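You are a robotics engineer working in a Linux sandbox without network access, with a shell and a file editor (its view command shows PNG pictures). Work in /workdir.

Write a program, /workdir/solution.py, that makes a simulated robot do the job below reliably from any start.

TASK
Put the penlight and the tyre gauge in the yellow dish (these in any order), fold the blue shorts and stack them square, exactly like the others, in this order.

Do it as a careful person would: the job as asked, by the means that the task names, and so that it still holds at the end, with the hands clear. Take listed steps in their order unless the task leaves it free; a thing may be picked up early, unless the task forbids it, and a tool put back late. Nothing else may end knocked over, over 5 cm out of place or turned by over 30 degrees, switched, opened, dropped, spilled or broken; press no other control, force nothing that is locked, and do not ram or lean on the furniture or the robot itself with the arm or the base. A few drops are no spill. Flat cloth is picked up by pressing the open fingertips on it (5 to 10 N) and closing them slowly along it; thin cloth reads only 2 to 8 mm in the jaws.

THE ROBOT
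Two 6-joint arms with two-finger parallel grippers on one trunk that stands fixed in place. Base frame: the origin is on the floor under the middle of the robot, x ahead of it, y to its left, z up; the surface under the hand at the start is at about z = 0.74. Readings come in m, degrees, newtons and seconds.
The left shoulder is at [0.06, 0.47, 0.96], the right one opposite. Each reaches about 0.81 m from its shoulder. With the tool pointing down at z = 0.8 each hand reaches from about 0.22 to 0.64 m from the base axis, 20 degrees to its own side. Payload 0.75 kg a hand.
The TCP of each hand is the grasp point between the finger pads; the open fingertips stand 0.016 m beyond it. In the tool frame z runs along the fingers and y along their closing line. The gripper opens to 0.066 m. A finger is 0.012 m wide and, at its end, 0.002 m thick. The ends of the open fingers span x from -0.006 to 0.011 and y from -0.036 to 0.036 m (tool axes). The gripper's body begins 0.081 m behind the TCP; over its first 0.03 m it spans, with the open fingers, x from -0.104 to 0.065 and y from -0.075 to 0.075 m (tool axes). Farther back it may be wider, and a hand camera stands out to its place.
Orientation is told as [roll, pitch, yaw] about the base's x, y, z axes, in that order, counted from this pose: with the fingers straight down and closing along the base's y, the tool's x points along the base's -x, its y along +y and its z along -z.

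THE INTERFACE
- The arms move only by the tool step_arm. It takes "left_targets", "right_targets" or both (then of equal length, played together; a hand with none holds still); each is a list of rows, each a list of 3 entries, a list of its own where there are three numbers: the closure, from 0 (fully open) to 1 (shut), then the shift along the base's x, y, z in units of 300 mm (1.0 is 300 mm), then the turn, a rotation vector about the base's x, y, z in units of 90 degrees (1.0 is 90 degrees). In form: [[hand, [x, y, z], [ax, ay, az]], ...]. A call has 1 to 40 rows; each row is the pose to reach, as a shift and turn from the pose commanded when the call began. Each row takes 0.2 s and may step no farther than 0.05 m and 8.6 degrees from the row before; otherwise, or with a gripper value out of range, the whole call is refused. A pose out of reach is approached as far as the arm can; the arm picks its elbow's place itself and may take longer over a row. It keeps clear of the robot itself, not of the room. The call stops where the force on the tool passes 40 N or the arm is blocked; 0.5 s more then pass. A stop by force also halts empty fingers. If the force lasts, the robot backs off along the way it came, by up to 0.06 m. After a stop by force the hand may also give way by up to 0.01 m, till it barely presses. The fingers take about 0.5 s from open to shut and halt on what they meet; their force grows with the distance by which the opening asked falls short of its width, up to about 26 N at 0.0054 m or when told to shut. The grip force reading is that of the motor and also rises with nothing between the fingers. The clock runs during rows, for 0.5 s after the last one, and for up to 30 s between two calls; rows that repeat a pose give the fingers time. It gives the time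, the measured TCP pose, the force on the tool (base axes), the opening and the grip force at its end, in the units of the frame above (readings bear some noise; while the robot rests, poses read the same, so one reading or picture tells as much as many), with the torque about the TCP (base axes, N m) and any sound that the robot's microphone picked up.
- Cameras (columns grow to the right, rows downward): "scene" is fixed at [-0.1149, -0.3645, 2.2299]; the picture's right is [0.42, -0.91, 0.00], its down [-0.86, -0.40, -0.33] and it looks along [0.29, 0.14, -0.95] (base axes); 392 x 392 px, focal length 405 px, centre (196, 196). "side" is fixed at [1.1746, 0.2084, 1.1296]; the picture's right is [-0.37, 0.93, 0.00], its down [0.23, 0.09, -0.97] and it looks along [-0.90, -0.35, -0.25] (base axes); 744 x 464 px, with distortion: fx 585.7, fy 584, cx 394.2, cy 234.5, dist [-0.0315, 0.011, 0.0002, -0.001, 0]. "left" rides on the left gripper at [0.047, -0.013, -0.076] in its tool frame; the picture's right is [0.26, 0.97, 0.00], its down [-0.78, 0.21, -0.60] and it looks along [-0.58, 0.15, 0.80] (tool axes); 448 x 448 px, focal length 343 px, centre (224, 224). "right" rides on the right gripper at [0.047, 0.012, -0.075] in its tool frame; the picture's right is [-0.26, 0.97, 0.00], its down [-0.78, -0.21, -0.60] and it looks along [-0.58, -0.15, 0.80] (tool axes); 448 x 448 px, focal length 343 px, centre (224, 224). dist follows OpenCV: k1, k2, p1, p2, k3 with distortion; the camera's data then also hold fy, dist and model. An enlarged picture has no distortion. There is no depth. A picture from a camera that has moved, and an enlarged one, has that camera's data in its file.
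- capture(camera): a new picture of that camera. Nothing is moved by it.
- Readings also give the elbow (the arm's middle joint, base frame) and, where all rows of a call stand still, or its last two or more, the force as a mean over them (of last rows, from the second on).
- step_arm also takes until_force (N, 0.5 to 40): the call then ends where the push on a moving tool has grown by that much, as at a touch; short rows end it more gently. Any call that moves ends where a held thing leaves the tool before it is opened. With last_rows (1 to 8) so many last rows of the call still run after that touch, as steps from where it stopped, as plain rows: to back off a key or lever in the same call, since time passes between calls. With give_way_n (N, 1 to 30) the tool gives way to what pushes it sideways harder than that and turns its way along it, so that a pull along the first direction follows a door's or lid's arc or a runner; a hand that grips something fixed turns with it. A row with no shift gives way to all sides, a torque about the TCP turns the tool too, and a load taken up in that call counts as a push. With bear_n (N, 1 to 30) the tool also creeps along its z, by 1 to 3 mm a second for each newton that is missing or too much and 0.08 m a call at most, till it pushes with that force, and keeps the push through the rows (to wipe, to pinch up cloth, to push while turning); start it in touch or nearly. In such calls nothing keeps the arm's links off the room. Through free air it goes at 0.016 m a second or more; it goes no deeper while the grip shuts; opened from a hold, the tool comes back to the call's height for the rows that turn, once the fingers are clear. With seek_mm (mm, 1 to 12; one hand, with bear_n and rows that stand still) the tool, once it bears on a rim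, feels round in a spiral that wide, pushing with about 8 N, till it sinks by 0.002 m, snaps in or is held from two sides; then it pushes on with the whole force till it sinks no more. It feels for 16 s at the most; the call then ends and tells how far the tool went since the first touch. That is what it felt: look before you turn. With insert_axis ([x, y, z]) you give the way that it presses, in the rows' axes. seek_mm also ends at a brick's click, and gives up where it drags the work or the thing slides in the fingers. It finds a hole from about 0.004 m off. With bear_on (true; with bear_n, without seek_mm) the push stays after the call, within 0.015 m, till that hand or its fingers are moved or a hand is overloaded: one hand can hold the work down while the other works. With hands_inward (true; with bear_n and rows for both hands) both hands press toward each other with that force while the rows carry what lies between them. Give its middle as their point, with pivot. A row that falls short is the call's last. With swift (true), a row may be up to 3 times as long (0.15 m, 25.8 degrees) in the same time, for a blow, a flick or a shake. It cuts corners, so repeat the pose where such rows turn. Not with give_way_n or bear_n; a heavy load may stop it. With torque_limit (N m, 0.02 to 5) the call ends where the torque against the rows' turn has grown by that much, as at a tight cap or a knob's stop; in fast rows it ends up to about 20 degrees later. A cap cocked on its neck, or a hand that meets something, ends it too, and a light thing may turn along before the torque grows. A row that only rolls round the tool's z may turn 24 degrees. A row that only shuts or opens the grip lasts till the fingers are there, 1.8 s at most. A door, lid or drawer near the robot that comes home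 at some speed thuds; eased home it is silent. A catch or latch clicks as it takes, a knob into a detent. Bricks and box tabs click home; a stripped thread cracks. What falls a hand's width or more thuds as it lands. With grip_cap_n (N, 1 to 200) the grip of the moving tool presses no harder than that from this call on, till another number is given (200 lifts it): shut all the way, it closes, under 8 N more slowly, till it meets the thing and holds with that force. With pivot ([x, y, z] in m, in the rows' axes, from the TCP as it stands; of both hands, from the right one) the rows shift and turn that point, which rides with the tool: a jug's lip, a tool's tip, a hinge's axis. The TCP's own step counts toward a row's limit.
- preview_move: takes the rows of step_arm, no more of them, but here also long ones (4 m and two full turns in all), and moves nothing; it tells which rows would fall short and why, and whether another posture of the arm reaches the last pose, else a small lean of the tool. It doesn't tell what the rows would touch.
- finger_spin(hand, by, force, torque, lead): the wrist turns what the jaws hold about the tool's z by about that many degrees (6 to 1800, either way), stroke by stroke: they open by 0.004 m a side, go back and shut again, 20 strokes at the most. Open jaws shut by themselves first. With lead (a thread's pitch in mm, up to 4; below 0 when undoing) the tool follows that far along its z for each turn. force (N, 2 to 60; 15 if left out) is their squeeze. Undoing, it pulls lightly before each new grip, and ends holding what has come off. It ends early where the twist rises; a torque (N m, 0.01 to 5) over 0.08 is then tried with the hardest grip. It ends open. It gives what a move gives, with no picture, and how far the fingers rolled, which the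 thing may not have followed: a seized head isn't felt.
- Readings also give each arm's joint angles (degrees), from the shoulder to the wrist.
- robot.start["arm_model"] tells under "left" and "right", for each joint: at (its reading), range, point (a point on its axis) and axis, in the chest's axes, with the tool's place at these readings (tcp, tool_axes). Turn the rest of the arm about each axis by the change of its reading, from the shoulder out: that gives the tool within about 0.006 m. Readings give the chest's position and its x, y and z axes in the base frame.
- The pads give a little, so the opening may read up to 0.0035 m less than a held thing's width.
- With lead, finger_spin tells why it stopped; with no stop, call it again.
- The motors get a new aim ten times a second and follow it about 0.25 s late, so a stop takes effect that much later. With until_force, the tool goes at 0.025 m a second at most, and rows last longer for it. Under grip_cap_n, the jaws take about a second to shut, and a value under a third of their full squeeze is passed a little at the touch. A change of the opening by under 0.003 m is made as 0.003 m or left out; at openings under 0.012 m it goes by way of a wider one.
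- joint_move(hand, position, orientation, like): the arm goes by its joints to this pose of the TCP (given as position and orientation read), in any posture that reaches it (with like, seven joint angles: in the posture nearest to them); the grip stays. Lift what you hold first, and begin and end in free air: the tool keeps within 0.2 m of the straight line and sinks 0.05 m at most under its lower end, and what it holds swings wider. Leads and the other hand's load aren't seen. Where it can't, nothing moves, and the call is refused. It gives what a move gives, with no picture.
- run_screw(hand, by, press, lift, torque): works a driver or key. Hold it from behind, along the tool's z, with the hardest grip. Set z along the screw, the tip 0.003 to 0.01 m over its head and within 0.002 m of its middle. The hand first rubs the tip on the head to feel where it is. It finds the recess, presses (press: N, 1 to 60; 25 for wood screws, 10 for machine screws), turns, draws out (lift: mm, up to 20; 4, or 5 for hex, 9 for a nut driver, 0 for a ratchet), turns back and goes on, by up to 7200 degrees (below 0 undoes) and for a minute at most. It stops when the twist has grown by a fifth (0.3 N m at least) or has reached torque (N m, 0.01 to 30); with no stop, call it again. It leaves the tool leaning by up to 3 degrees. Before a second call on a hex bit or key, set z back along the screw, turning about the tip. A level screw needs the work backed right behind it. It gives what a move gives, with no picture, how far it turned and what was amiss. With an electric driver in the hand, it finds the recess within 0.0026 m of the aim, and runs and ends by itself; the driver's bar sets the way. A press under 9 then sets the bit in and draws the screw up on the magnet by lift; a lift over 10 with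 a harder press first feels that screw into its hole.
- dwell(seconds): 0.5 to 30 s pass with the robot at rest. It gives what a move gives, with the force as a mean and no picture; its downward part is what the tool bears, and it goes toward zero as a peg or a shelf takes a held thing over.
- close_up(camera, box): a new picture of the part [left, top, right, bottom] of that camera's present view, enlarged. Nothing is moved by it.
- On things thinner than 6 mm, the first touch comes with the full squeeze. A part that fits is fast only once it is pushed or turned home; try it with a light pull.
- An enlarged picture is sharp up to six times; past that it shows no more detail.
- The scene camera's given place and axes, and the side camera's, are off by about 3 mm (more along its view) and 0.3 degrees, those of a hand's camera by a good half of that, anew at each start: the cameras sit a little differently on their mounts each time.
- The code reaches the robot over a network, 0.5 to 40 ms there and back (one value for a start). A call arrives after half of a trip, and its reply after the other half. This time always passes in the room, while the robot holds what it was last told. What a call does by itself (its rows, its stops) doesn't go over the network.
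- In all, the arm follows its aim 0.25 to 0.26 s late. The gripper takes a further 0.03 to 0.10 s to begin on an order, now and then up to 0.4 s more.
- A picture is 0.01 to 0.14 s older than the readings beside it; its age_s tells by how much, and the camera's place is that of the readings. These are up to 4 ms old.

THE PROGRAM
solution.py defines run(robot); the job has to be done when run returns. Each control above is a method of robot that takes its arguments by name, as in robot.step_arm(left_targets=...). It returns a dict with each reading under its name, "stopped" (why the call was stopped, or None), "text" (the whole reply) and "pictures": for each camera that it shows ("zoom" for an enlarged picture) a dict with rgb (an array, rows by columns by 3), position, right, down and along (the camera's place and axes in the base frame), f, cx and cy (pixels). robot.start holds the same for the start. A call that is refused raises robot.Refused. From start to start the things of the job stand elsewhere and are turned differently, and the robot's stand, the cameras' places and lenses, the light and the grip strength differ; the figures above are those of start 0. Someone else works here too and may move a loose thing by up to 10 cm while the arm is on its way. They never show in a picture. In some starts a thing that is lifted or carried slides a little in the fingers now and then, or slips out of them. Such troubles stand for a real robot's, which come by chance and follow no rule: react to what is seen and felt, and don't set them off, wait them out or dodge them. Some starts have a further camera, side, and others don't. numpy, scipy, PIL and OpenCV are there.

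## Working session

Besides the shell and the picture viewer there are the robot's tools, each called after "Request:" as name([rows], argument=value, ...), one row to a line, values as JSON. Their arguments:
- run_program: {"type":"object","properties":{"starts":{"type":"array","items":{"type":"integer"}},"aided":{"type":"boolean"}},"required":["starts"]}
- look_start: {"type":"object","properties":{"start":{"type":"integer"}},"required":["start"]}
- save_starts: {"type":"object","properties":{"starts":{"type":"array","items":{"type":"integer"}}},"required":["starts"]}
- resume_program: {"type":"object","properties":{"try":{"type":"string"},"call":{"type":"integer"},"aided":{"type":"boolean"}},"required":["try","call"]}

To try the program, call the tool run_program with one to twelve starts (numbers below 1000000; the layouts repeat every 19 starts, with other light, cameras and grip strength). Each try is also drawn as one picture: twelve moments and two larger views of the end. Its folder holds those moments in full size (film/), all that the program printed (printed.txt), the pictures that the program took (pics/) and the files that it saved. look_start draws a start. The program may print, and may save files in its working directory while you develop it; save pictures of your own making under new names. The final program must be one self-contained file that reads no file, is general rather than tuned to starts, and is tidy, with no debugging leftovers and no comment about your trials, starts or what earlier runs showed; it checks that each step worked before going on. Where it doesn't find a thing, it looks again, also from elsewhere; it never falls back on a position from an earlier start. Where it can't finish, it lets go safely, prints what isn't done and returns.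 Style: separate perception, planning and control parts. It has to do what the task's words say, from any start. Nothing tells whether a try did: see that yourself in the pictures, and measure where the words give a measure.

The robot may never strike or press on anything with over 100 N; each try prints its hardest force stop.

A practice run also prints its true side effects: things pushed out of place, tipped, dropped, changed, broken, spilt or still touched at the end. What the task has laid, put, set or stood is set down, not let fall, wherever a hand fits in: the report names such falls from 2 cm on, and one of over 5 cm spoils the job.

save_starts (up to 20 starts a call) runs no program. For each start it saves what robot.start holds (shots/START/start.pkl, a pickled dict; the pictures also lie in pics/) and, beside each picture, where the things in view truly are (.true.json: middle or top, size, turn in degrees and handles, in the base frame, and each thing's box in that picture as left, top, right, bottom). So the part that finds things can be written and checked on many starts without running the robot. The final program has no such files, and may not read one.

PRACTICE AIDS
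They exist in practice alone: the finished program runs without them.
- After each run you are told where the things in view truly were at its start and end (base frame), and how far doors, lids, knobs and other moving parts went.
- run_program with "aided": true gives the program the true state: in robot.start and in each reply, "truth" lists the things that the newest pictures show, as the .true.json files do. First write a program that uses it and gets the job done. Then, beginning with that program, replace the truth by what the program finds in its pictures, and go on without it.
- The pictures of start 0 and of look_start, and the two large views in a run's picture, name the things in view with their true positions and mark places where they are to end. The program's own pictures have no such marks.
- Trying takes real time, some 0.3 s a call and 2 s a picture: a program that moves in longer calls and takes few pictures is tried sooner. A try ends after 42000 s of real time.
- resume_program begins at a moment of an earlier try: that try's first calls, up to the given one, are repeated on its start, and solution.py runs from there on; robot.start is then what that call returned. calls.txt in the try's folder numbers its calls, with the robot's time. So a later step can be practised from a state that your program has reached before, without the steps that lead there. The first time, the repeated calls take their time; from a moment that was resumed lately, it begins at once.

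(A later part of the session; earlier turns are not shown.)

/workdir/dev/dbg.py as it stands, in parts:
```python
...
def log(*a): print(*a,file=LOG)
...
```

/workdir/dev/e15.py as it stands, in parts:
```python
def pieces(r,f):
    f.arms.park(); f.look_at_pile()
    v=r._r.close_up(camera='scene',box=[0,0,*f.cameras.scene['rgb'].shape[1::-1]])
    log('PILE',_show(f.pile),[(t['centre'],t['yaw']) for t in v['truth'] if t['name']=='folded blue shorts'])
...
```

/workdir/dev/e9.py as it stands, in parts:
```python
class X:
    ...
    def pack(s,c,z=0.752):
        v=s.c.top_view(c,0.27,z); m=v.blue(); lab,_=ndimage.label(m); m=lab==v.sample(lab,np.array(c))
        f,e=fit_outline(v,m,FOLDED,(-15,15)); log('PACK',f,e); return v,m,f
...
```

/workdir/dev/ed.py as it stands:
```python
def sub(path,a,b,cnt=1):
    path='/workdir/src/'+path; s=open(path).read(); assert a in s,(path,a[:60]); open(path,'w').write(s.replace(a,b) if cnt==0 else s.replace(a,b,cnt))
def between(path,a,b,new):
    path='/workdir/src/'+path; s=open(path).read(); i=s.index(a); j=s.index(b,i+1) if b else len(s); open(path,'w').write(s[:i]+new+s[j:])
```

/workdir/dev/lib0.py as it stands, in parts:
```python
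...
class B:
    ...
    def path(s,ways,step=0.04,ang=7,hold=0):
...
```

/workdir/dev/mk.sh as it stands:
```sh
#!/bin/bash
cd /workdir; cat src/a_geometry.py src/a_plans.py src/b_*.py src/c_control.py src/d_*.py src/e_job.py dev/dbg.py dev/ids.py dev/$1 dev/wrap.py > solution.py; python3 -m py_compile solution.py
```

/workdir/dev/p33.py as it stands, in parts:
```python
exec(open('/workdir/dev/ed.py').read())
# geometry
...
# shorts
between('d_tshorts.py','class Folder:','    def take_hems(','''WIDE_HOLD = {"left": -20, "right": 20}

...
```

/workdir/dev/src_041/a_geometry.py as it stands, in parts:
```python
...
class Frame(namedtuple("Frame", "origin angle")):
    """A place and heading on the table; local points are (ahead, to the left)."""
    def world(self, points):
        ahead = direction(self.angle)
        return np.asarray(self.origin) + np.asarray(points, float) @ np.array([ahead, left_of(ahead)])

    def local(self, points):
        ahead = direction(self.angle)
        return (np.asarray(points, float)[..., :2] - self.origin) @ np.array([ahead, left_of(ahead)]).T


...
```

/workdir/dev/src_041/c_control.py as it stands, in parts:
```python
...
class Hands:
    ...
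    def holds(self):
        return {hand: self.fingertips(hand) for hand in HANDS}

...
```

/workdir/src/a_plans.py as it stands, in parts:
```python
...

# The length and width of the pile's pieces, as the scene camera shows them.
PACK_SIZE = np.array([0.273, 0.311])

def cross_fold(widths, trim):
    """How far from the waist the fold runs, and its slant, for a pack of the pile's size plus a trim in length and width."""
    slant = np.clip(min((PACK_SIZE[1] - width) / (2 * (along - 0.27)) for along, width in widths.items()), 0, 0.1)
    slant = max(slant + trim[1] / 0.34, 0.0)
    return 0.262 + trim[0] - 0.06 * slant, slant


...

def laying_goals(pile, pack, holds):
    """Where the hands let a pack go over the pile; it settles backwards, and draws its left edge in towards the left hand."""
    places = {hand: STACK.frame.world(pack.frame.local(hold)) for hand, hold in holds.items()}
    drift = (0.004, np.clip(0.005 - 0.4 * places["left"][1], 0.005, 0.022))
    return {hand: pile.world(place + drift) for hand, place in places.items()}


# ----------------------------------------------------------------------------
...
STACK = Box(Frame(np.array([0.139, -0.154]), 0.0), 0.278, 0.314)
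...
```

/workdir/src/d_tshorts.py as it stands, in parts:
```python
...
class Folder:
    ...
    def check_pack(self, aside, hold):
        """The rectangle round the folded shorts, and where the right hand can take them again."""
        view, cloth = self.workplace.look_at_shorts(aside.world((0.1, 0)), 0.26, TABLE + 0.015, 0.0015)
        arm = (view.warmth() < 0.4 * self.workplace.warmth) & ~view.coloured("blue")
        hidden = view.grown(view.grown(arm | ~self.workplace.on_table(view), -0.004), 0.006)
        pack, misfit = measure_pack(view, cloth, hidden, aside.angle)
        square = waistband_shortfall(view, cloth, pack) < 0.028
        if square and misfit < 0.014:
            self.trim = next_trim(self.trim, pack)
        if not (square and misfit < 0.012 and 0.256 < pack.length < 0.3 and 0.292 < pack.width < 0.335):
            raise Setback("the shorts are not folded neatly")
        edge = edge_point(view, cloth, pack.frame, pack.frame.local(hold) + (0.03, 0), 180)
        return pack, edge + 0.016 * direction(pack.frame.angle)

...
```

```bash
cd /workdir && dev/lg.sh 041_start307 8 45 170; dev/lg.sh 041_start234 8 22 170; dev/lg.sh 040_start234 8 22 170; grep -n "PLATFORM" src/a_geometry.py
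```

```text
#8 close_up scene
 = find_thing penlight Box(F([.288 .302] -3.4) .067x0.028)
#9 close_up scene
 = find_thing dish Box(F([ .265 -.518] -90.0) .152x0.100)
#10 close_up scene
 = find_thing tyre gauge Box(F([.383 .044] -26.6) .069x0.030)
#11 hover<pick_up | l [.265 .304 .825] e[2 1 9] F[1 0 2] o.0522 g0 y-3 t1
#12 capture left
 = find_thing penlight Box(F([.291 .308] -2.0) .066x0.026)
#13 lower<pick_up | l [.284 .31 .788] e[-5 3 6] F[-2 2 2] o.0522 g0 y-4 t0
#14 lower<pick_up | l [.292 .307 .79 ] e[-3 1 5] F[-2 1 0] o.0522 g0 y-4 t1
#15 lower<pick_up | l [.295 .305 .763] e[ 1 -2 7] F[-1 0 1] o.0522 g0 y-4 t1
#16 lower<pick_up | l [.291 .308 .757] e[ 1 -2 7] F[ 0 -1 2] o.0522 g0 y-4 t1
#17 shut<pick_up | l [.291 .309 .757] e[ 1 -1 6] F[2 1 2] o.0 g18 y-4 t1
#18 let_go<pick_up | l [.291 .309 .756] e[1 0 6] F[ 1 -1 1] o.0079 g0 y-4 t1
#19 withdraw<let_go | l [.285 .314 .834] e[-5 5 -6] F[-1 1 -3] o.0079 g0 y-3 t1
#20 park<look_from_above | l [.11 .726 .998] e[ 0 -4 -2] F[ 0 -1 -3] o.0079 g0 y45 t2
#21 close_up scene
 = find_thing penlight Box(F([.235 .321] .0) .066x0.028)
#22 close_up scene
 = find_thing dish Box(F([ .267 -.518] -90.0) .154x0.102)
#23 close_up scene
 = find_thing tyre gauge Box(F([.383 .044] -26.6) .068x0.030)
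#24 approach<push | l [.21 .319 .85 ] e[1 0 9] F[0 0 3] o.0079 g0 y-40 t19
#25 lower<push | l [.21 .319 .821] e[ 2 -1 9] F[ 1 -1 2] o.0079 g0 y-40 t19
#26 lower<push | l [.209 .311 .78 ] e[ 2 -9 23] F[ 1 -2 5] o.0079 g0 y-40 t18
 joints left [42.3, 14.9, .0, 137.0, 7.1, 45.4, -3.2]
 >> stopped in row 5 (left hand): the force on the tool passed its limit at 50 N (the readings are from after the stop); the commanded
#27 lower<push | l [.212 .314 .779] e[ 3 -3 5] F[ 1 -1 0] o.0065 g0 y-40 t17
#28 lower<push | l [.211 .317 .775] e[ 5 -5 7] F[ 2 -3 2] o.0065 g0 y-40 t17
#29 lower<push | l [.209 .32 .768] e[ 4 -4 6] F[ 1 -1 2] o.0065 g0 y-40 t17
#30 lower<push | l [.208 .321 .762] e[ 3 -2 6] F[0 0 1] o.0065 g0 y-40 t17
#31 push<put_in_dish | l [.27 .321 .761] e[-2 -1 5] F[-3 0 1] o.0065 g0 y-40 t17
#32 push<put_in_dish | l [.28 .319 .761] e[-1 -1 5] F[-3 2 2] o.0065 g0 y-40 t17
#33 push<put_in_dish | l [.249 .321 .764] e[ 2 1 -3] F[ 3 -2 -3] o.0065 g0 y-40 t19
#34 withdraw<push | l [.269 .31 .867] e[-3 2 -5] F[ 0 0 -3] o.0065 g0 y-40 t19
#35 park<look_from_above | l [.112 .724 .998] e[ 2 -6 -2] F[ 0 -1 -2] o.0065 g0 y45 t1
#36 close_up scene
 = find_thing penlight Box(F([.254 .344] -9.5) .069x0.028)
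#37 close_up scene
 = find_thing dish Box(F([ .267 -.518] -90.0) .154x0.102)
#38 close_up scene
 = find_thing tyre gauge Box(F([.383 .044] -26.6) .068x0.030)
#39 hover<pick_up | l [.236 .347 .83 ] e[ 5 0 10] F[ 2 -1 1] o.0522 g0 y-9 t7
#40 capture left
 = find_thing penlight Box(F([.256 .348] -8.1) .066x0.026)
#41 lower<pick_up | l [.251 .351 .789] e[-3 2 8] F[-2 1 2] o.0522 g0 y-9 t8
#42 lower<pick_up | l [.259 .347 .789] e[-1 1 7] F[-3 1 1] o.0522 g0 y-9 t8
#43 lower<pick_up | l [.261 .346 .762] e[ 3 -1 8] F[ 0 -1 2] o.0522 g0 y-9 t8
#44 lower<pick_up | l [.26 .346 .757] e[ 5 -2 9] F[ 2 -1 11] o.0522 g0 y-9 t7
#45 lower<pick_up | l [.26 .346 .757] e[ 5 -2 6] F[ 5 -1 10] o.0522 g1 y-9 t7
#8 close_up scene
 = find_thing penlight Box(F([.237 .431] -24.8) .065x0.027)
#9 close_up scene
 = find_thing dish Box(F([ .272 -.515] -90.0) .150x0.102)
#10 close_up scene
 = find_thing tyre gauge Box(F([.258 .136] -71.6) .068x0.029)
#11 approach<push | l [.214 .431 .847] e[0 2 6] F[1 1 3] o.0073 g0 y-12 t24
#12 lower<push | l [.214 .431 .82 ] e[1 3 6] F[1 0 1] o.0073 g0 y-12 t24
#13 lower<push | l [.213 .429 .767] e[0 2 8] F[ 0 -2 17] o.007 g0 y-12 t24
#14 lower<push | l [.213 .429 .767] e[0 2 5] F[ 0 -1 3] o.0073 g0 y-12 t24
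#15 push<put_in_dish | l [.272 .428 .768] e[-5 0 6] F[-2 0 2] o.0073 g0 y-12 t24
#16 push<put_in_dish | l [.278 .429 .768] e[-9 0 9] F[-10 -1 25] o.0067 g0 y-12 t25
#17 push<put_in_dish | l [.282 .43 .768] e[-8 0 13] F[-15 0 35] o.0067 g0 y-12 t25
#18 push<put_in_dish | l [.254 .433 .765] e[-1 3 0] F[ 4 0 -2] o.0073 g0 y-12 t25
#19 withdraw<push | l [.287 .424 .863] e[-5 4 -4] F[ 0 1 -3] o.0073 g0 y-12 t26
#20 park<look_from_above | l [.111 .727 .997] e[ 1 -3 -3] F[ 0 0 -2] o.0073 g0 y45 t1
#21 close_up scene
 = find_thing penlight Box(F([.293 .441] -36.9) .066x0.027)
#22 close_up scene
 = find_thing dish Box(F([ .272 -.515] -90.0) .150x0.102)
#8 close_up scene
 = find_thing penlight Box(F([.237 .431] -24.8) .065x0.027)
#9 close_up scene
 = find_thing dish Box(F([ .272 -.515] -90.0) .150x0.102)
#10 close_up scene
 = find_thing tyre gauge Box(F([.258 .136] -71.6) .068x0.029)
#11 approach<push | l [.214 .431 .847] e[0 2 6] F[1 1 3] o.0073 g0 y-12 t24
#12 lower<push | l [.214 .43 .82 ] e[1 3 6] F[ 1 -1 1] o.0073 g0 y-12 t24
#13 lower<push | l [.213 .429 .767] e[0 2 7] F[-1 -1 15] o.007 g0 y-12 t24
#14 lower<push | l [.213 .428 .767] e[0 1 4] F[0 0 0] o.0073 g0 y-12 t24
#15 push<put_in_dish | l [.273 .429 .769] e[-5 0 6] F[-2 0 3] o.0073 g0 y-12 t24
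#16 push<put_in_dish | l [.278 .429 .768] e[-8 0 9] F[-11 -2 24] o.0067 g0 y-12 t25
#17 push<put_in_dish | l [.281 .429 .768] e[-9 0 13] F[-16 0 36] o.0067 g0 y-12 t25
#18 push<put_in_dish | l [.253 .433 .765] e[-2 3 0] F[ 3 0 -1] o.0073 g0 y-12 t25
#19 withdraw<push | l [.286 .424 .863] e[-5 4 -4] F[-1 0 -2] o.0073 g0 y-12 t26
#20 park<look_from_above | l [.111 .728 .998] e[ 1 -2 -2] F[ 0 0 -2] o.0073 g0 y45 t1
#21 close_up scene
 = find_thing penlight Box(F([.29 .442] -36.9) .065x0.027)
#22 close_up scene
 = find_thing dish Box(F([ .272 -.515] -90.0) .150x0.102)
154:PLATFORM_EDGE = 0.185
243:    room = body_corners(tcp, axes)[..., 0].min(axis=-1) - PLATFORM_EDGE
256:    room = np.min([body_corners(tool, axes)[..., 0].min(axis=-1) for tool in tools], axis=0) - PLATFORM_EDGE
```

```bash
cd /workdir && sed -n 1,27p src/a_geometry.py; sed -n 135,323p src/a_geometry.py
```

```text
"""Puts the penlight and the tyre gauge in the dish, then folds the shorts onto their pile."""
import itertools
import re
import time
from collections import namedtuple

import cv2
import numpy as np
from scipy import ndimage, optimize
from scipy.spatial.transform import Rotation

# ----------------------------------------------------------------------------
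# Geometry
# ----------------------------------------------------------------------------

TABLE = 0.74
HANDS = ("left", "right")
SIDE = {"left": 1.0, "right": -1.0}
OTHER = {"left": "right", "right": "left"}
SHOULDER = {"left": np.array([0.06, 0.47, 0.96]), "right": np.array([0.06, -0.47, 0.96])}
UPPER_ARM, FOREARM, WRIST = 0.306, 0.300, 0.200
FINGERTIP = 0.016
FULL_OPENING = 0.066
DOWN = np.diag([-1.0, 1.0, -1.0])
UP = np.array([0.0, 0.0, 1.0])

# Folded shorts, from the corner where both folds meet; the waistband lies ahead and the legs' ends to the right.


def angle_between(axes, other):
    trace = np.sum(axes * other, axis=(-1, -2))
    return np.degrees(np.arccos(np.clip((trace - 1) / 2, -1, 1)))


# ----------------------------------------------------------------------------
# Planning: poses that the arms can take
# ----------------------------------------------------------------------------

Goal = namedtuple("Goal", "position axes closure", defaults=(None, None, None))
Posture = namedtuple("Posture", "slack roll elbow wrist")

# Balls (x, y, z, radius in the tool frame) that enclose a gripper.
GRIPPER_BALLS = np.array([
    [0, 0, -0.01, 0.030], [0, 0, -0.05, 0.040], [0, 0.05, -0.095, 0.035], [0, -0.05, -0.095, 0.035],
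    [0.04, 0, -0.095, 0.030], [-0.08, 0, -0.11, 0.040], [0, 0, -0.14, 0.050], [0, 0, -0.20, 0.050]])
BODY_CORNERS = np.array([(x, y, -0.081) for x, y in ((-0.104, 0.03), (-0.104, -0.03), (0.065, 0), (0, 0.075), (0, -0.075))])
PLATFORM_EDGE = 0.185


def posture(hand, position, axes):
    """The arm's elbow and wrist at a tool pose, and how many degrees are left to its nearest limit."""
    wrist = np.asarray(position) - WRIST * axes[..., 2]
    offset = wrist - SHOULDER[hand]
    out, up = np.hypot(offset[..., 0], offset[..., 1]), offset[..., 2]
    stretch = np.hypot(out, up)
    cosine = (UPPER_ARM ** 2 + stretch ** 2 - FOREARM ** 2) / (2 * UPPER_ARM * stretch)
    upper = np.arctan2(out, up) - np.arccos(np.clip(cosine, -1, 1))
    fore = np.arctan2(out - UPPER_ARM * np.sin(upper), up - UPPER_ARM * np.cos(upper))
    radial = offset * [1, 1, 0] / out[..., None]
    across = np.cross(UP, radial)
    along = radial * np.sin(fore)[..., None] + UP * np.cos(fore)[..., None]
    local = np.stack([np.cross(across, along), across, along], -2) @ axes
    bend = np.degrees(np.arccos(np.clip(local[..., 2, 2], -1, 1)))
    twist = np.degrees(np.arctan2(local[..., 1, 2], local[..., 0, 2]))
    roll = np.degrees(np.arctan2(local[..., 2, 1], -local[..., 2, 0]))
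    shoulder = np.degrees(upper) - 11.3
    slack = np.min([(0.603 - stretch) / 0.002, 70 - shoulder, 175 - np.degrees(fore) + shoulder,
                    126 - bend, bend - 12, 110 - np.abs(twist), 168 - np.abs(roll)], axis=0)
    elbow = SHOULDER[hand] + UPPER_ARM * (radial * np.sin(upper)[..., None] + UP * np.cos(upper)[..., None])
    return Posture(slack, roll, elbow, wrist)


def arm_balls(hand, position, axes):
    _, _, elbow, wrist = posture(hand, position, axes)
    centres = [position + axes @ ball[:3] for ball in GRIPPER_BALLS]
    centres += [wrist + share * (elbow - wrist) for share in (0.2, 0.4, 0.6, 0.8)]
    return np.stack(centres, -2), np.append(GRIPPER_BALLS[:, 3], [0.045] * 4)


def clearance(left_position, left_axes, right_position, right_axes):
    """Free space between the arms, for each left orientation (rows) and each right one (columns)."""
    left, radii = arm_balls("left", left_position, left_axes)
    right, _ = arm_balls("right", right_position, right_axes)
    gaps = np.linalg.norm(left[:, None, :, None] - right[None, :, None, :], axis=-1)
    return (gaps - radii[:, None] - radii).min(axis=(2, 3))


SHARES = (0.2, 0.4, 0.6, 0.8)
LEANS = np.array([(0, 0)] + [(tilt, towards) for tilt in range(5, 120, 5) for towards in range(0, 360, 15)], float)


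def blend(start, end, share):
    """The pose a share of the way between two others."""
    turn = Rotation.from_matrix(end.axes @ start.axes.T).as_rotvec()
    return Goal(start.position + share * (end.position - start.position),
                Rotation.from_rotvec(share * turn).as_matrix() @ start.axes)


def carry_options(hand, position, yaw, lean=(0.0, 0.0), before=None):
    """Orientations that reach a position in free air, with their costs."""
    turns = np.repeat([0.0, -15, 15, -35, 35], len(LEANS))
    leans = np.tile(LEANS, (5, 1))
    axes = tool_axes(yaw + turns, leans[:, 0], leans[:, 1])
    wanted = tool_axes(yaw, *lean)
    cost = angle_between(axes, wanted) + 0.5 * np.abs(turns)
    slack = posture(hand, position, axes).slack
    cost += 2.0 * np.clip(7 - slack, 0, None)
    if before is not None:
        cost += 0.25 * angle_between(axes, before.axes)
        on_the_way = [posture(hand, *blend(before, Goal(position, axes), share)[:2]).slack for share in SHARES]
        cost += 1.5 * np.clip(4 - np.min(on_the_way, axis=0), 0, 20)
    usable = (slack > 1) & (lowest_body_height(position, axes) > TABLE + 0.012)
    return axes[usable], cost[usable]


def body_corners(position, axes):
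    """Corners of the gripper's body where it begins, behind the fingers."""
    return np.asarray(position)[..., None, :] + BODY_CORNERS @ np.swapaxes(axes, -1, -2)


def lowest_body_height(position, axes):
    return body_corners(position, axes)[..., 2].min(axis=-1)


def pinch_options(hand, point, line, freedom, later_turn=0.0, tilt=0.0, flips=(0.0, 180.0)):
    """Orientations with level fingertips on a point, closing within freedom of a line if they can, with their costs."""
    turns, flips, tilts = (grid.ravel() for grid in np.meshgrid(
        np.arange(-freedom - 20, freedom + 21, 5.0), flips, np.arange(-48, 49, 4.0)))
    yaws = line - 90 + turns + flips
    axes = tool_axes(yaws, tilts, yaws)
    tcp = np.asarray(point) - FINGERTIP * axes[..., 2]
    slack = np.min([posture(hand, tcp + rise * UP, axes).slack for rise in (-0.035, 0.07)], axis=0)
    cost = np.abs(turns) + 0.5 * np.abs(tilts - tilt) + 0.05 * np.abs(wrapped(yaws - bearing(hand, point)))
    rolled = [posture(hand, *rolled_about_tips(tcp - 0.02 * UP, axes, angle)).slack for angle in (-6, 6)]
    cost += 1.5 * np.clip(8 - slack, 0, None) + np.clip(2 - np.min(rolled, axis=0), 0, None)
    room = body_corners(tcp, axes)[..., 0].min(axis=-1) - PLATFORM_EDGE
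    cost += 600 * np.clip(0.008 - room, 0, None) + 100 * (room < 0) + 80 * (np.abs(turns) > freedom)
    usable = (slack > 1) & (lowest_body_height(tcp, axes) > point[2] + 0.012)
    usable &= np.abs(posture(hand, tcp, axes).roll - later_turn) < 165
    return axes[usable], cost[usable]


def path_options(hand, points, way=None):
    """Orientations in which the fingertips can follow a path, with their costs; to push, they point the way."""
    leans = LEANS[LEANS[:, 0] <= 55]
    axes = tool_axes(np.mean([bearing(hand, point) for point in points]), leans[:, 0], leans[:, 1])
    tools = [point - FINGERTIP * axes[..., 2] for point in points]
    slack = np.min([posture(hand, tool + rise * UP, axes).slack for tool in tools for rise in (-0.02, 0.06)], axis=0)
    room = np.min([body_corners(tool, axes)[..., 0].min(axis=-1) for tool in tools], axis=0) - PLATFORM_EDGE
    body = body_corners(tools[0], axes) - points[0]
    usable = (slack > 1) & (room > 0) & (body[..., 2].min(axis=-1) > 0.012)
    cost = leans[:, 0]
    if way is not None:
        lead = np.degrees(np.arctan2(axes[:, :2, 2] @ way, -axes[:, 2, 2]))
        usable &= (lead > 12) & (body[..., 2].min(axis=-1) > 0.03) & ((body[..., :2] @ way < 0) | (body[..., 2] > 0.075)).all(axis=-1)
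        cost = 0.2 * cost + np.clip(30 - lead, 0, None)
    return axes[usable], (cost + 3 * np.clip(8 - slack, 0, None))[usable]


def choose_orientations(positions, options, gap=0.02):
    """The cheapest orientation for each hand, such that the arms keep apart."""
    for hand, (axes, _) in options.items():
        if not len(axes):
            raise Setback(f"the {hand} hand does not reach {np.round(positions[hand], 2)}")
    for stride in (1, 4, 16):
        best = {hand: np.argsort(cost)[:60 * stride:stride] for hand, (_, cost) in options.items()}
        left, right = (options[hand][0][best[hand]] for hand in HANDS)
        free = clearance(positions["left"], left, positions["right"], right)
        cost = options["left"][1][best["left"]][:, None] + options["right"][1][best["right"]]
        cost = cost + 400 * np.clip(2 * gap - free, 0, None) + np.where(free > gap, 0, np.inf)
        if np.isfinite(cost.min()):
            row, column = np.unravel_index(np.argmin(cost), cost.shape)
            return {"left": left[row], "right": right[column]}
    raise Setback("the hands would meet")


def arc(hand, start, end, bulge=0.0):
    """Points on the way between two others, round the shoulder."""
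    radii, bearings = ([measure(point) for point in (start, end)] for measure in (
        lambda point: distance(point, SHOULDER[hand]), lambda point: bearing(hand, point)))
    return [SHOULDER[hand][:2] + (np.interp(share, (0, 1), radii) + bulge * np.sin(np.pi * share))
            * direction(np.interp(share, (0, 1), bearings)) for share in SHARES]


def poses_along(hand, start, goal, points, height):
    """Poses that lead from one pose to another by way of points, at a height at least."""
    ends = (start, goal)
    bearings = [bearing(hand, pose.position) for pose in ends]
    rolls = [posture(hand, pose.position, pose.axes).roll for pose in ends]
    turn = wrapped(yaw_of(goal.axes) - yaw_of(start.axes))
    turn += 360 * np.round((bearings[1] - bearings[0] - rolls[1] + rolls[0] - turn) / 360)
    poses = []
    for share, point in zip(SHARES, points):
        position = at(point, max(height, np.interp(share, (0, 1), [pose.position[2] for pose in ends])))
        fingers = (1 - share) * start.axes[:, 2] + share * goal.axes[:, 2]
        lean = (np.degrees(np.arctan2(np.linalg.norm(fingers[:2]), -fingers[2])), heading(fingers))
        axes, cost = carry_options(hand, position, yaw_of(start.axes) + share * turn, lean)
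        if not len(axes):
            raise Setback(f"the {hand} hand finds no way to {np.round(goal.position, 2)}")
        poses.append(Goal(position, axes[np.argmin(cost)], goal.closure))
    return poses + [goal._replace(position=at(goal.position, max(goal.position[2], height - 0.05))), goal]


def free_ways(starts, goals):
    """Poses for each hand that has a goal, on a way that keeps clear of the other hand."""
    choices = []
    for height, bulge in ((0.16, 0.0), (0.17, -0.08), (0.10, 0.03), (0.08, 0.08)):
        ways = {hand: poses_along(hand, starts[hand], goal, arc(hand, starts[hand].position, goal.position, bulge),
                                  TABLE + height) for hand, goal in goals.items()}
        waypoints = [dict(zip(ways, poses)) for poses in zip(*ways.values())]
        pairs = [[{**starts, **waypoint}[hand] for hand in HANDS] for waypoint in waypoints]
        choices.append((min(clearance(left.position, left.axes[None], right.position, right.axes[None]).item()
                            for left, right in pairs), waypoints))
        if choices[-1][0] > 0.02:
            break
    return max(choices, key=lambda choice: choice[0])[1]
```

```bash
cd /workdir && cat > /tmp/e5.py <<'EOF'
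exec(open('/workdir/dev/ed.py').read())
sub('a_plans.py','''# The length and width of the pile's pieces, as the scene camera shows them.
PACK_SIZE = np.array([0.273, 0.311])''','''# The length and width of a pack, while a hand still holds its fold, that comes out like the pile's pieces.
PACK_SIZE = np.array([0.27, 0.311])''')
sub('a_plans.py','return 0.262 + trim[0]','return 0.261 + trim[0]')
between('a_plans.py','def laying_goals','\n\n# ------','''def laying_goals(pile, pack, holds):
    """Where the hands let a pack go so that it settles square on the pile."""
    places = {hand: STACK.frame.world(pack.frame.local(hold)) for hand, hold in holds.items()}
    # The left edge draws in towards the left hand, and on a far pile the legs' ends swing out to the right.
    leftwards = np.clip(0.005 - 0.4 * places["left"][1], 0.005, 0.02) + np.interp(pile.origin[0], (0.275, 0.305), (0.0, 0.005))
    return {hand: pile.world(place + (0.004, leftwards)) for hand, place in places.items()}
''')
sub('d_tshorts.py','0.256 < pack.length < 0.3 and 0.292 < pack.width < 0.335','0.255 < pack.length < 0.292 and 0.292 < pack.width < 0.33')
EOF
python3 /tmp/e5.py; python3 - <<'EOF'
import re,glob,numpy as np,sys
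sys.path.insert(0,'/workdir/dev')
exec(open('/workdir/dev/lib.py').read())
for d in sorted(glob.glob('/workdir/runs/041*')):
    for l in open(d+'/log.txt'):
        m=re.search(r'measure_pack \(Box\(F\(\[ *(\S+) +(\S+) *\] (-?[\d.]+)\) ([\d.]+)x([\d.]+)\), ([\d.]+)',l)
        if m: x,y,a,ln,w,mf=map(float,m.groups()); PF=Frame(np.array([x,y]),a); k=0; lh=STACK.frame.world(PF.local(left))
        m=re.search(r'\| l \[([^\]]*)\]',l)
        if m: left=np.array([float(v) for v in m[1].split()])
        m=re.search(r'= pile F\(\[(.*?)\] (\S+)\)',l)
        if m: F=Frame(np.array([float(x) for x in m[1].split()]),float(m[2]))
        if 'measure_overhang' in l and k==0:
            k=1; print(d[-3:],round(F.origin[0],3),ln,w,np.rint(lh*1000),np.rint(1000*np.array(eval(l.split('measure_overhang')[1]))).ravel())
EOF
```

```text
234 0.259 0.261 0.298 [ 39. -30.] [  4. -11.  -2.   0.]
304 0.246 0.261 0.301 [ 41. -38.] [-1. -8.  3. 27.]
305 0.252 0.26 0.319 [ 29. -43.] [ 6. -1.  1.  2.]
306 0.31 0.287 0.295 [ 53. -26.] [ 7. 14.  5.  2.]
307 0.253 0.269 0.295 [ 34. -28.] [10. -7.  1.  6.]
308 0.266 0.263 0.314 [ 31. -51.] [-0. -7.  8. 14.]
310 0.258 0.277 0.316 [ 30. -13.] [13.  1.  5.  9.]
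311 0.266 0.272 0.309 [ 41. -26.] [ 9. 12.  0.  8.]
312 0.308 0.269 0.298 [ 38. -59.] [ 4. 13.  3.  2.]
313 0.252 0.27 0.307 [ 47. -25.] [ 0. -6. 14. 11.]
313 0.257 0.27 0.31 [ 30. -31.] [ 2. -8. -0.  2.]
314 0.269 0.283 0.295 [ 41. -40.] [12. -3.  9. 13.]
```

```bash
cd /workdir && python3 - <<'EOF'
exec(open('/workdir/dev/ed.py').read())
sub('a_plans.py','np.clip(0.005 - 0.4 * places["left"][1], 0.005, 0.02) + np.interp(pile.origin[0], (0.275, 0.305), (0.0, 0.005))','np.clip(0.003 - 0.4 * places["left"][1], 0.003, 0.018) + np.interp(pile.origin[0], (0.275, 0.305), (0.0, 0.009))')
EOF
dev/mk.sh base.py && (FK=/tmp/fk python3 dev/ft26.py 0 1 2 3 4 5 6 7 8 9 & FK=/tmp/fk2 python3 dev/ft26.py 10 11 12 13 14 15 16 17 18; wait) 2>&1 | cut -c1-60; tail -12 dev/ft26.py | cut -c1-250; dev/lg.sh 041_start313 362 420 200
```

```text
0 726 [ 0.24  0.47 -0.93  0.26] [] {'relay': array([ 0.33, -
10 767 [ 0.28  0.61 -0.82  0.31] [] {'relay': array([ 0.37, 
1 778 [ 0.19  0.82 -0.6   0.26] [] {'relay': array([ 0.32, -
11 775 [ 0.18  0.55 -0.86  0.26] [] {'relay': array([ 0.32, 
2 772 [ 0.33  0.77 -0.56  0.36] [] {'relay': array([ 0.42, -
12 775 [ 0.23  0.66 -0.77  0.26] [] {'relay': array([ 0.32, 
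3 770 [ 0.18  0.6  -0.82  0.26] [] {'relay': array([ 0.32, -
13 776 [ 0.33  0.76 -0.66  0.35] [] {'relay': array([ 0.42, 
4 769 [ 0.28  0.71 -0.72  0.31] [] {'relay': array([ 0.37, -
14 747 [ 0.23  0.56 -0.86  0.26] [] {'relay': array([ 0.32, 
5 780 [ 0.18  0.72 -0.68  0.26] [] {'relay': array([ 0.32, -
15 770 [ 0.28  0.72 -0.71  0.31] [] {'relay': array([ 0.37, 
6 743 [ 0.18  0.6  -0.82  0.26] [] {'relay': array([ 0.32, -
16 768 [ 0.25  0.66 -0.77  0.27] [] {'relay': array([ 0.34, 
7 767 [ 0.28  0.62 -0.82  0.31] [] {'relay': array([ 0.37, -
17 763 [ 0.23  0.56 -0.81  0.26] [] {'relay': array([ 0.32, 
8 772 [ 0.33  0.76 -0.66  0.36] [] {'relay': array([ 0.42, -
18 729 [ 0.18  0.5  -0.92  0.26] [] {'relay': array([ 0.32, 
9 770 [ 0.18  0.7  -0.72  0.26] [] {'relay': array([ 0.32, -
    F.check_pack=cp; S=stacking_place(w.table,dish)
    go('across',F.fold_across); x=go('aside',lambda:F.set_aside(S)); retake('pack'); go('fetch',lambda:Td.slide_pile(S,0.02))
    if os.environ.get('OFF'): o=eval(os.environ['OFF']); m=w.pile.world(PILE_MIDDLE)+o[:2]; w.pile=Frame(Frame(m,w.pile.angle+o[2]).world(-PILE_MIDDLE),w.pile.angle+o[2])
    if x: H=go('stack',lambda:F.lay_on_pile(*x))
    a.park()
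    def nf(): a.park(); raise Setback('x')
    w.find_shorts=nf
    go('off',SP.take_off_pile); go('room2',lambda:(w.look_at_pile(),Td.slide_pile(pa,0.03)))
    go('chain',SP.take_waistband)
    go('down',SP.put_down); a.park()
    seq=iter([tray,home]); go('tray',lambda:Td.slide_tray(home.frame)); a.park()
    print(i,round(f.t),np.array(w.table).round(2),E,{k:v for k,v in times.items() if 'yaw' in k or k=='relay'},flush=True)
#362 press<pinch | l [ .309 -.033 .794] e[-1 0 8] F[-4 3 5] o.0554 g0 y-80 t3
#363 _bear<press | l [ .309 -.034 .793] e[-1 -1 16] F[-3 5 13] o.0554 g0 y-80 t3
#364 shut<pinch | l [ .32 -.034 .795] e[10 0 18] F[ 2 1 17] o.0067 g18 y-79 t4
#365 pinch<lay_again | l [ .316 -.03 .81 ] e[ -4 4 -10] F[-1 2 -1] o.005 g30 y-80 t3
SETBACK the stacked shorts are not caught
STAGE off
#366 hand_over<gather | l [.358 .069 1.305] e[ 8 -21 -35] F[-1 -6 -9] o.0046 g30 y-54 t70 | r [ .351 -.089 1.205] e[ 1 -3 15] F[-1 0 -1] o.0067 g17 y51 t20
#367 hand_over<gather | r [ .352 -.089 1.204] e[ 2 -3 14] F[-3 -4 -3] o.0446 g0 y53 t19
#368 park<hand_over | r [ .113 -.736 1.01 ] e[ 3 -6 10] F[ 0 -2 1] o.0446 g0 y-45 t2
#369 raise_clear<take_off_pile | l [.367 .078 1.32 ] e[ 5 -3 -2] F[-3 4 -8] o.0046 g30 y-53 t55
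#370 raise_clear<take_off_pile | l [.502 .244 1.387] e[ 2 -6 -3] F[-4 2 -7] o.0046 g30 y-27 t69
#371 take_off_pile<make_room | l [.417 .3 .798] e[-3 0 8] F[-3 2 6] o.0043 g30 y-26 t0
#372 close_up scene
 = pile F([ .25 -.036] 14.1)
#373 close_up scene
 = find_thing dish Box(F([ .264 -.42 ] -90.0) .150x0.102)
 = plan_drag [array([ .444, -.152]), array([ .511, -.297]), array([ .579, -.443])]
#374 approach<drag | r [ .441 -.162 .847] e[ -2 -10 14] F[-2 -2 -1] o.0065 g0 y21 t1
#375 press<drag | r [ .446 -.152 .799] e[ 0 -8 16] F[0 0 2] o.0065 g0 y21 t1
#376 _bear<press | r [ .447 -.151 .786] e[ 1 -7 19] F[1 0 4] o.0065 g0 y21 t1
#377 _bear<press | r [ .447 -.151 .786] e[ 1 -7 23] F[-5 -4 13] o.0067 g1 y21 t1
#378 drag<slide_pile | r [ .576 -.433 .787] e[-3 3 24] F[-7 4 8] o.0058 g0 y21 t1
#379 drag<slide_pile | r [ .58 -.443 .786] e[-2 3 24] F[-5 1 6] o.006 g0 y21 t1
#380 withdraw<drag | r [ .576 -.45 .866] e[-6 -4 -6] F[ 0 0 -2] o.0065 g0 y21 t4
#381 park<look_at_pile | r [ .111 -.738 1.017] e[ 1 -8 17] F[ 1 -4 1] o.0065 g0 y-45 t2
#382 close_up scene
 = pile F([ .382 -.262] 7.2)
 = plan_drag [array([ .582, -.372]), array([ .593, -.395]), array([ .604, -.418])]
#383 approach<drag | r [ .578 -.373 .839] e[-4 -1 6] F[-5 0 0] o.0065 g0 y8 t2
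#384 press<drag | r [ .585 -.372 .792] e[-1 0 10] F[0 0 2] o.0065 g0 y8 t1
#385 _bear<press | r [ .586 -.372 .786] e[ 0 0 16] F[-4 -1 10] o.0065 g0 y8 t1
#386 drag<slide_pile | r [ .603 -.406 .786] e[-2 11 16] F[-6 2 7] o.0058 g0 y8 t1
#387 drag<slide_pile | r [ .604 -.418 .786] e[-1 11 16] F[-7 2 8] o.006 g0 y8 t1
#388 withdraw<drag | r [ .599 -.427 .863] e[ -7 3 -17] F[ 1 1 -2] o.0065 g0 y8 t4
#389 park<look_at_pile | r [ .112 -.73 1.008] e[2 0 8] F[ 2 -4 0] o.0065 g0 y-45 t2
#390 close_up scene
 = pile F([ .413 -.289] .6)
STAGE corner
STAGE tail
#391 raise_clear<take_lowest_corner | l [.423 .3 1.093] e[ 3 0 -7] F[-2 1 -3] o.0043 g31 y-25 t2
#392 raise_clear<take_lowest_corner | l [.504 .248 1.385] e[ 4 -2 -5] F[-4 2 -8] o.0043 g30 y-27 t68
#393 brush<draw_out_tail | l [ .368 -.041 1.465] e[ 8 -8 -5] F[ 0 1 -2] o.0043 g30 y-59 t109
#394 brush<draw_out_tail | l [.368 .295 1.289] e[ 8 -5 -1] F[ 2 -1 -1] o.0043 g30 y-30 t69
#395 close_up scene
 = farthest_tip None
#396 brush<draw_out_tail | l [ .366 -.091 1.382] e[ 6 -7 -8] F[-2 5 -6] o.0043 g30 y-62 t99
#397 brush<draw_out_tail | l [.364 .294 1.21 ] e[ 4 -6 0] F[ 2 -1 -1] o.0043 g30 y-30 t69
#398 close_up scene
 = farthest_tip ([.324, .214], [.039, .999], .61010486)
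#399 brush<draw_out_tail | l [ .365 -.087 1.301] e[ 5 -3 -9] F[-2 7 -6] o.0043 g30 y-62 t84
#400 brush<draw_out_tail | l [.362 .296 1.13 ] e[ 3 -4 0] F[ 2 -1 -1] o.0043 g30 y-30 t64
#401 close_up scene
 = farthest_tip ([.34, .188], [.005, 1.0], .62154436)
#402 brush<draw_out_tail | l [ .363 -.086 1.223] e[ 3 -2 -7] F[-2 5 -6] o.0043 g30 y-62 t74
#403 brush<draw_out_tail | l [.362 .297 1.048] e[ 2 -3 -2] F[ 3 -2 -2] o.0043 g29 y-30 t54
#404 close_up scene
 = farthest_tip ([.377, .16], [-.178, .984], .6091516)
#405 brush<draw_out_tail | l [ .363 -.085 1.143] e[ 3 -1 -7] F[-2 4 -3] o.0043 g30 y-62 t84
#406 brush<draw_out_tail | l [.36 .298 .97 ] e[ 0 -2 0] F[ 1 -3 -3] o.0043 g30 y-30 t59
#407 close_up scene
 = farthest_tip ([.361, .067], [-.342, .94], .5977121)
#408 brush<draw_out_tail | l [ .362 -.085 1.143] e[ 2 -1 -7] F[-1 4 -3] o.0043 g30 y-17 t84
#409 brush<draw_out_tail | l [.361 .297 .969] e[ 1 -3 -1] F[ 2 -4 -3] o.0041 g30 y15 t59
#410 close_up scene
 = farthest_tip ([.328, .082], [.825, .565], .7054338)
#411 hover<pinch_tip | r [.343 .086 .82 ] e[ 1 0 11] F[1 1 1] o.0446 g0 y89 t19
#412 capture right
 = tip_near ([.334, .086], [.845, .534], .66866744)
#413 press<pinch | r [.345 .088 .76 ] e[ 1 -1 11] F[1 0 3] o.0446 g0 y89 t19
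#414 _bear<press | r [.347 .092 .759] e[ 2 3 24] F[-1 -3 9] o.0446 g0 y89 t20
#415 _bear<press | r [.347 .093 .759] e[ 3 4 27] F[-2 -5 14] o.0444 g0 y89 t21
#416 shut<pinch | r [.349 .093 .76 ] e[ 5 4 28] F[-1 -4 13] o.0026 g30 y89 t21
#417 pinch<snatch | r [.344 .085 .768] e[ -5 -8 -16] F[-1 -1 -1] o.0022 g30 y89 t17
STAGE trail
#418 spreads_wide<draw_out | l [.383 .146 1.159] e[ 3 -1 -1] F[-4 4 -6] o.0041 g30 y-20 t5 | r [ .379 -.143 1.169] e[-1 4 9] F[-3 -4 -3] o.0019 g30 y20 t4
#419 stretch<stretch | l [.387 .15 1.146] e[ 7 -9 -13] F[ 6 -7 3] o.0041 g30 y-20 t3 | r [ .385 -.149 1.154] e[ 5 10 -6] F[5 5 4] o.0019 g30 y20 t2
#420 stretch<stretch | l [.387 .163 1.147] e[ 7 -8 -12] F[ 4 -6 3] o.0041 g30 y-20 t3 | r [ .385 -.161 1.156] e[ 5 10 -5] F[5 5 4] o.0019 g30 y20 t2
```

```bash
cd /workdir; ls; ls dev; cat dev/base.py; cat dev/final.sh; cat dev/mk.sh; wc -l src/*
```

```text
__pycache__
dev
old
pics
runs
shots
solution.py
src
start0
view
base.py
dbg.py
ds_c.py
e1.py
e10.py
e11.py
e12.py
e13.py
e14.py
e15.py
e16.py
e17.py
e18.py
e19.py
e2.py
e20.py
e21.py
e22.py
e23.py
e24.py
e24base.py
e25.py
e3.py
e4.py
e5.py
e6.py
e7.py
e8.py
e9.py
ed.py
fake.py
final.sh
ft11.py
ft12.py
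ft13.py
ft16.py
ft17.py
ft19.py
ft22.py
ft23.py
ft24.py
ft25.py
ft26.py
ft8.py
ft9.py
ids.py
kin_test.py
lg.sh
lib.py
lib0.py
mark.py
mk.sh
ov.sh
p33.py
piles.pkl
rows.py
show.py
src_031
src_032
src_033
src_034
src_035
src_036
src_037
src_038
src_039
src_040
src_041
stages.py
t_209.py
t_247.py
t_att.py
t_bad.py
t_band.py
t_band2.py
t_c.py
t_cd.py
t_chain.py
t_corner.py
t_di.py
t_dish.py
t_dish2.py
t_dr.py
t_ends.py
t_evid0.py
t_evid1.py
t_evid2.py
t_far.py
t_fin.py
t_flat.py
t_fp.py
t_fs.py
t_hang.py
t_hem.py
t_hint.py
t_hm.py
t_hm2.py
t_hm3.py
t_hs.py
t_hs2.py
t_l1.py
t_lay.py
t_loop.py
t_loop2.py
t_mid.py
t_neck.py
t_new.py
t_op.py
t_over.py
t_pack2.py
t_pack3.py
t_pack4.py
t_pat.py
t_pat2.py
t_pf.py
t_pile.py
t_pk.py
t_pk2.py
t_pl.py
t_plan.py
t_push.py
t_push2.py
t_push3.py
t_re.py
t_rl.py
t_rounds.py
t_second.py
t_seq.py
t_sharp.py
t_shear.py
t_sk.py
t_stack.py
t_stk.py
t_str.py
t_tails.py
t_things.py
t_tow.py
t_tp.py
t_tp2.py
t_tr.py
t_trail.py
t_trail2.py
t_trail3.py
t_tray.py
t_twist.py
t_union.py
t_waist.py
t_wb.py
t_wb2.py
t_wb3.py
t_we.py
t_weak.py
t_wide.py
t_x.py
tips.pkl
util.py
wrap.py
x21.py
spy_on('tip_near','inner_hem_corners','refind_hem_corners','measure_strip','cross_fold','measure_pack','measure_overhang','outermost_tip','likeness','plan_drag','plan_push','stacking_place','farthest_tip','waistband_ends','trails_broadly','trailing_corner')
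def mark(cls,name,before=None,after=None):
    f=getattr(cls,name)
    def w(s,*a,**k):
        if before: log('STAGE',before)
        v=f(s,*a,**k)
        if after: log('STAGE',after,_show(v) if isinstance(v,(bool,np.bool_)) else '')
        return v
    setattr(cls,name,w)
mark(Job,'fold_and_stack','room'); mark(Spreader,'take_waistband','corner','hung'); mark(Spreader,'take_corner_from_table','retake','retaken'); mark(Spreader,'take_lowest_corner','tail'); mark(Spreader,'draw_out','trail'); mark(Spreader,'draw_in','drawin'); mark(Spreader,'take_waist_ends','ends','ended')
mark(Folder,'lay_flat','lay'); mark(Folder,'take_centre_line','flat','line')
mark(Folder,'halve',None,'halved'); mark(Folder,'check_pack','packed'); mark(Folder,'lay_on_pile','fetched','stacked'); mark(Job,'return_pile','push','pushed')
mark(Spreader,'take_off_pile','off'); mark(Spreader,'put_down','down'); mark(Job,'check_dish','end')
_att=Job.attempt
def attempt(s,step):
    def st():
        try: step()
        except (ValueError,IndexError):
            import traceback; log(traceback.format_exc()); raise
    v=_att(s,st)
    if v: log('SETBACK',v)
    return v
Job.attempt=attempt
_lp=Workplace.look_at_pile
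def lp(s,*a):
    v=_lp(s,*a); log('   = pile',_show(v)); return v
Workplace.look_at_pile=lp
_st=Hands.stretch
def stretch(s,longest,pull=7.5):
    v=_st(s,longest,pull); log('   = span',longest,round(v,3))
    if longest in (0.395,): s.arms.robot.capture(camera='scene')
    return v
Hands.stretch=stretch
main=run
CAP=12000; Job.PATIENCE=8800
_pl=Arms._play
def pl(s,*a):
    if time.time()-T0>CAP: raise KeyError('dev cap')
    return _pl(s,*a)
Arms._play=pl
_stack=Job.stack
def stack(s,x):
    _stack(s,x); log('STAGE square')
Job.stack=stack
#!/bin/bash
cd /workdir; cat src/a_geometry.py src/a_plans.py src/b_*.py src/c_control.py src/d_*.py src/e_job.py > solution.py; python3 -m py_compile solution.py
#!/bin/bash
cd /workdir; cat src/a_geometry.py src/a_plans.py src/b_*.py src/c_control.py src/d_*.py src/e_job.py dev/dbg.py dev/ids.py dev/$1 dev/wrap.py > solution.py; python3 -m py_compile solution.py
   323 src/a_geometry.py
   360 src/a_plans.py
   271 src/b_perception.py
   180 src/b_qcloth.py
   386 src/c_control.py
   266 src/d_things.py
   491 src/d_tshorts.py
   128 src/e_job.py
  2405 total
```

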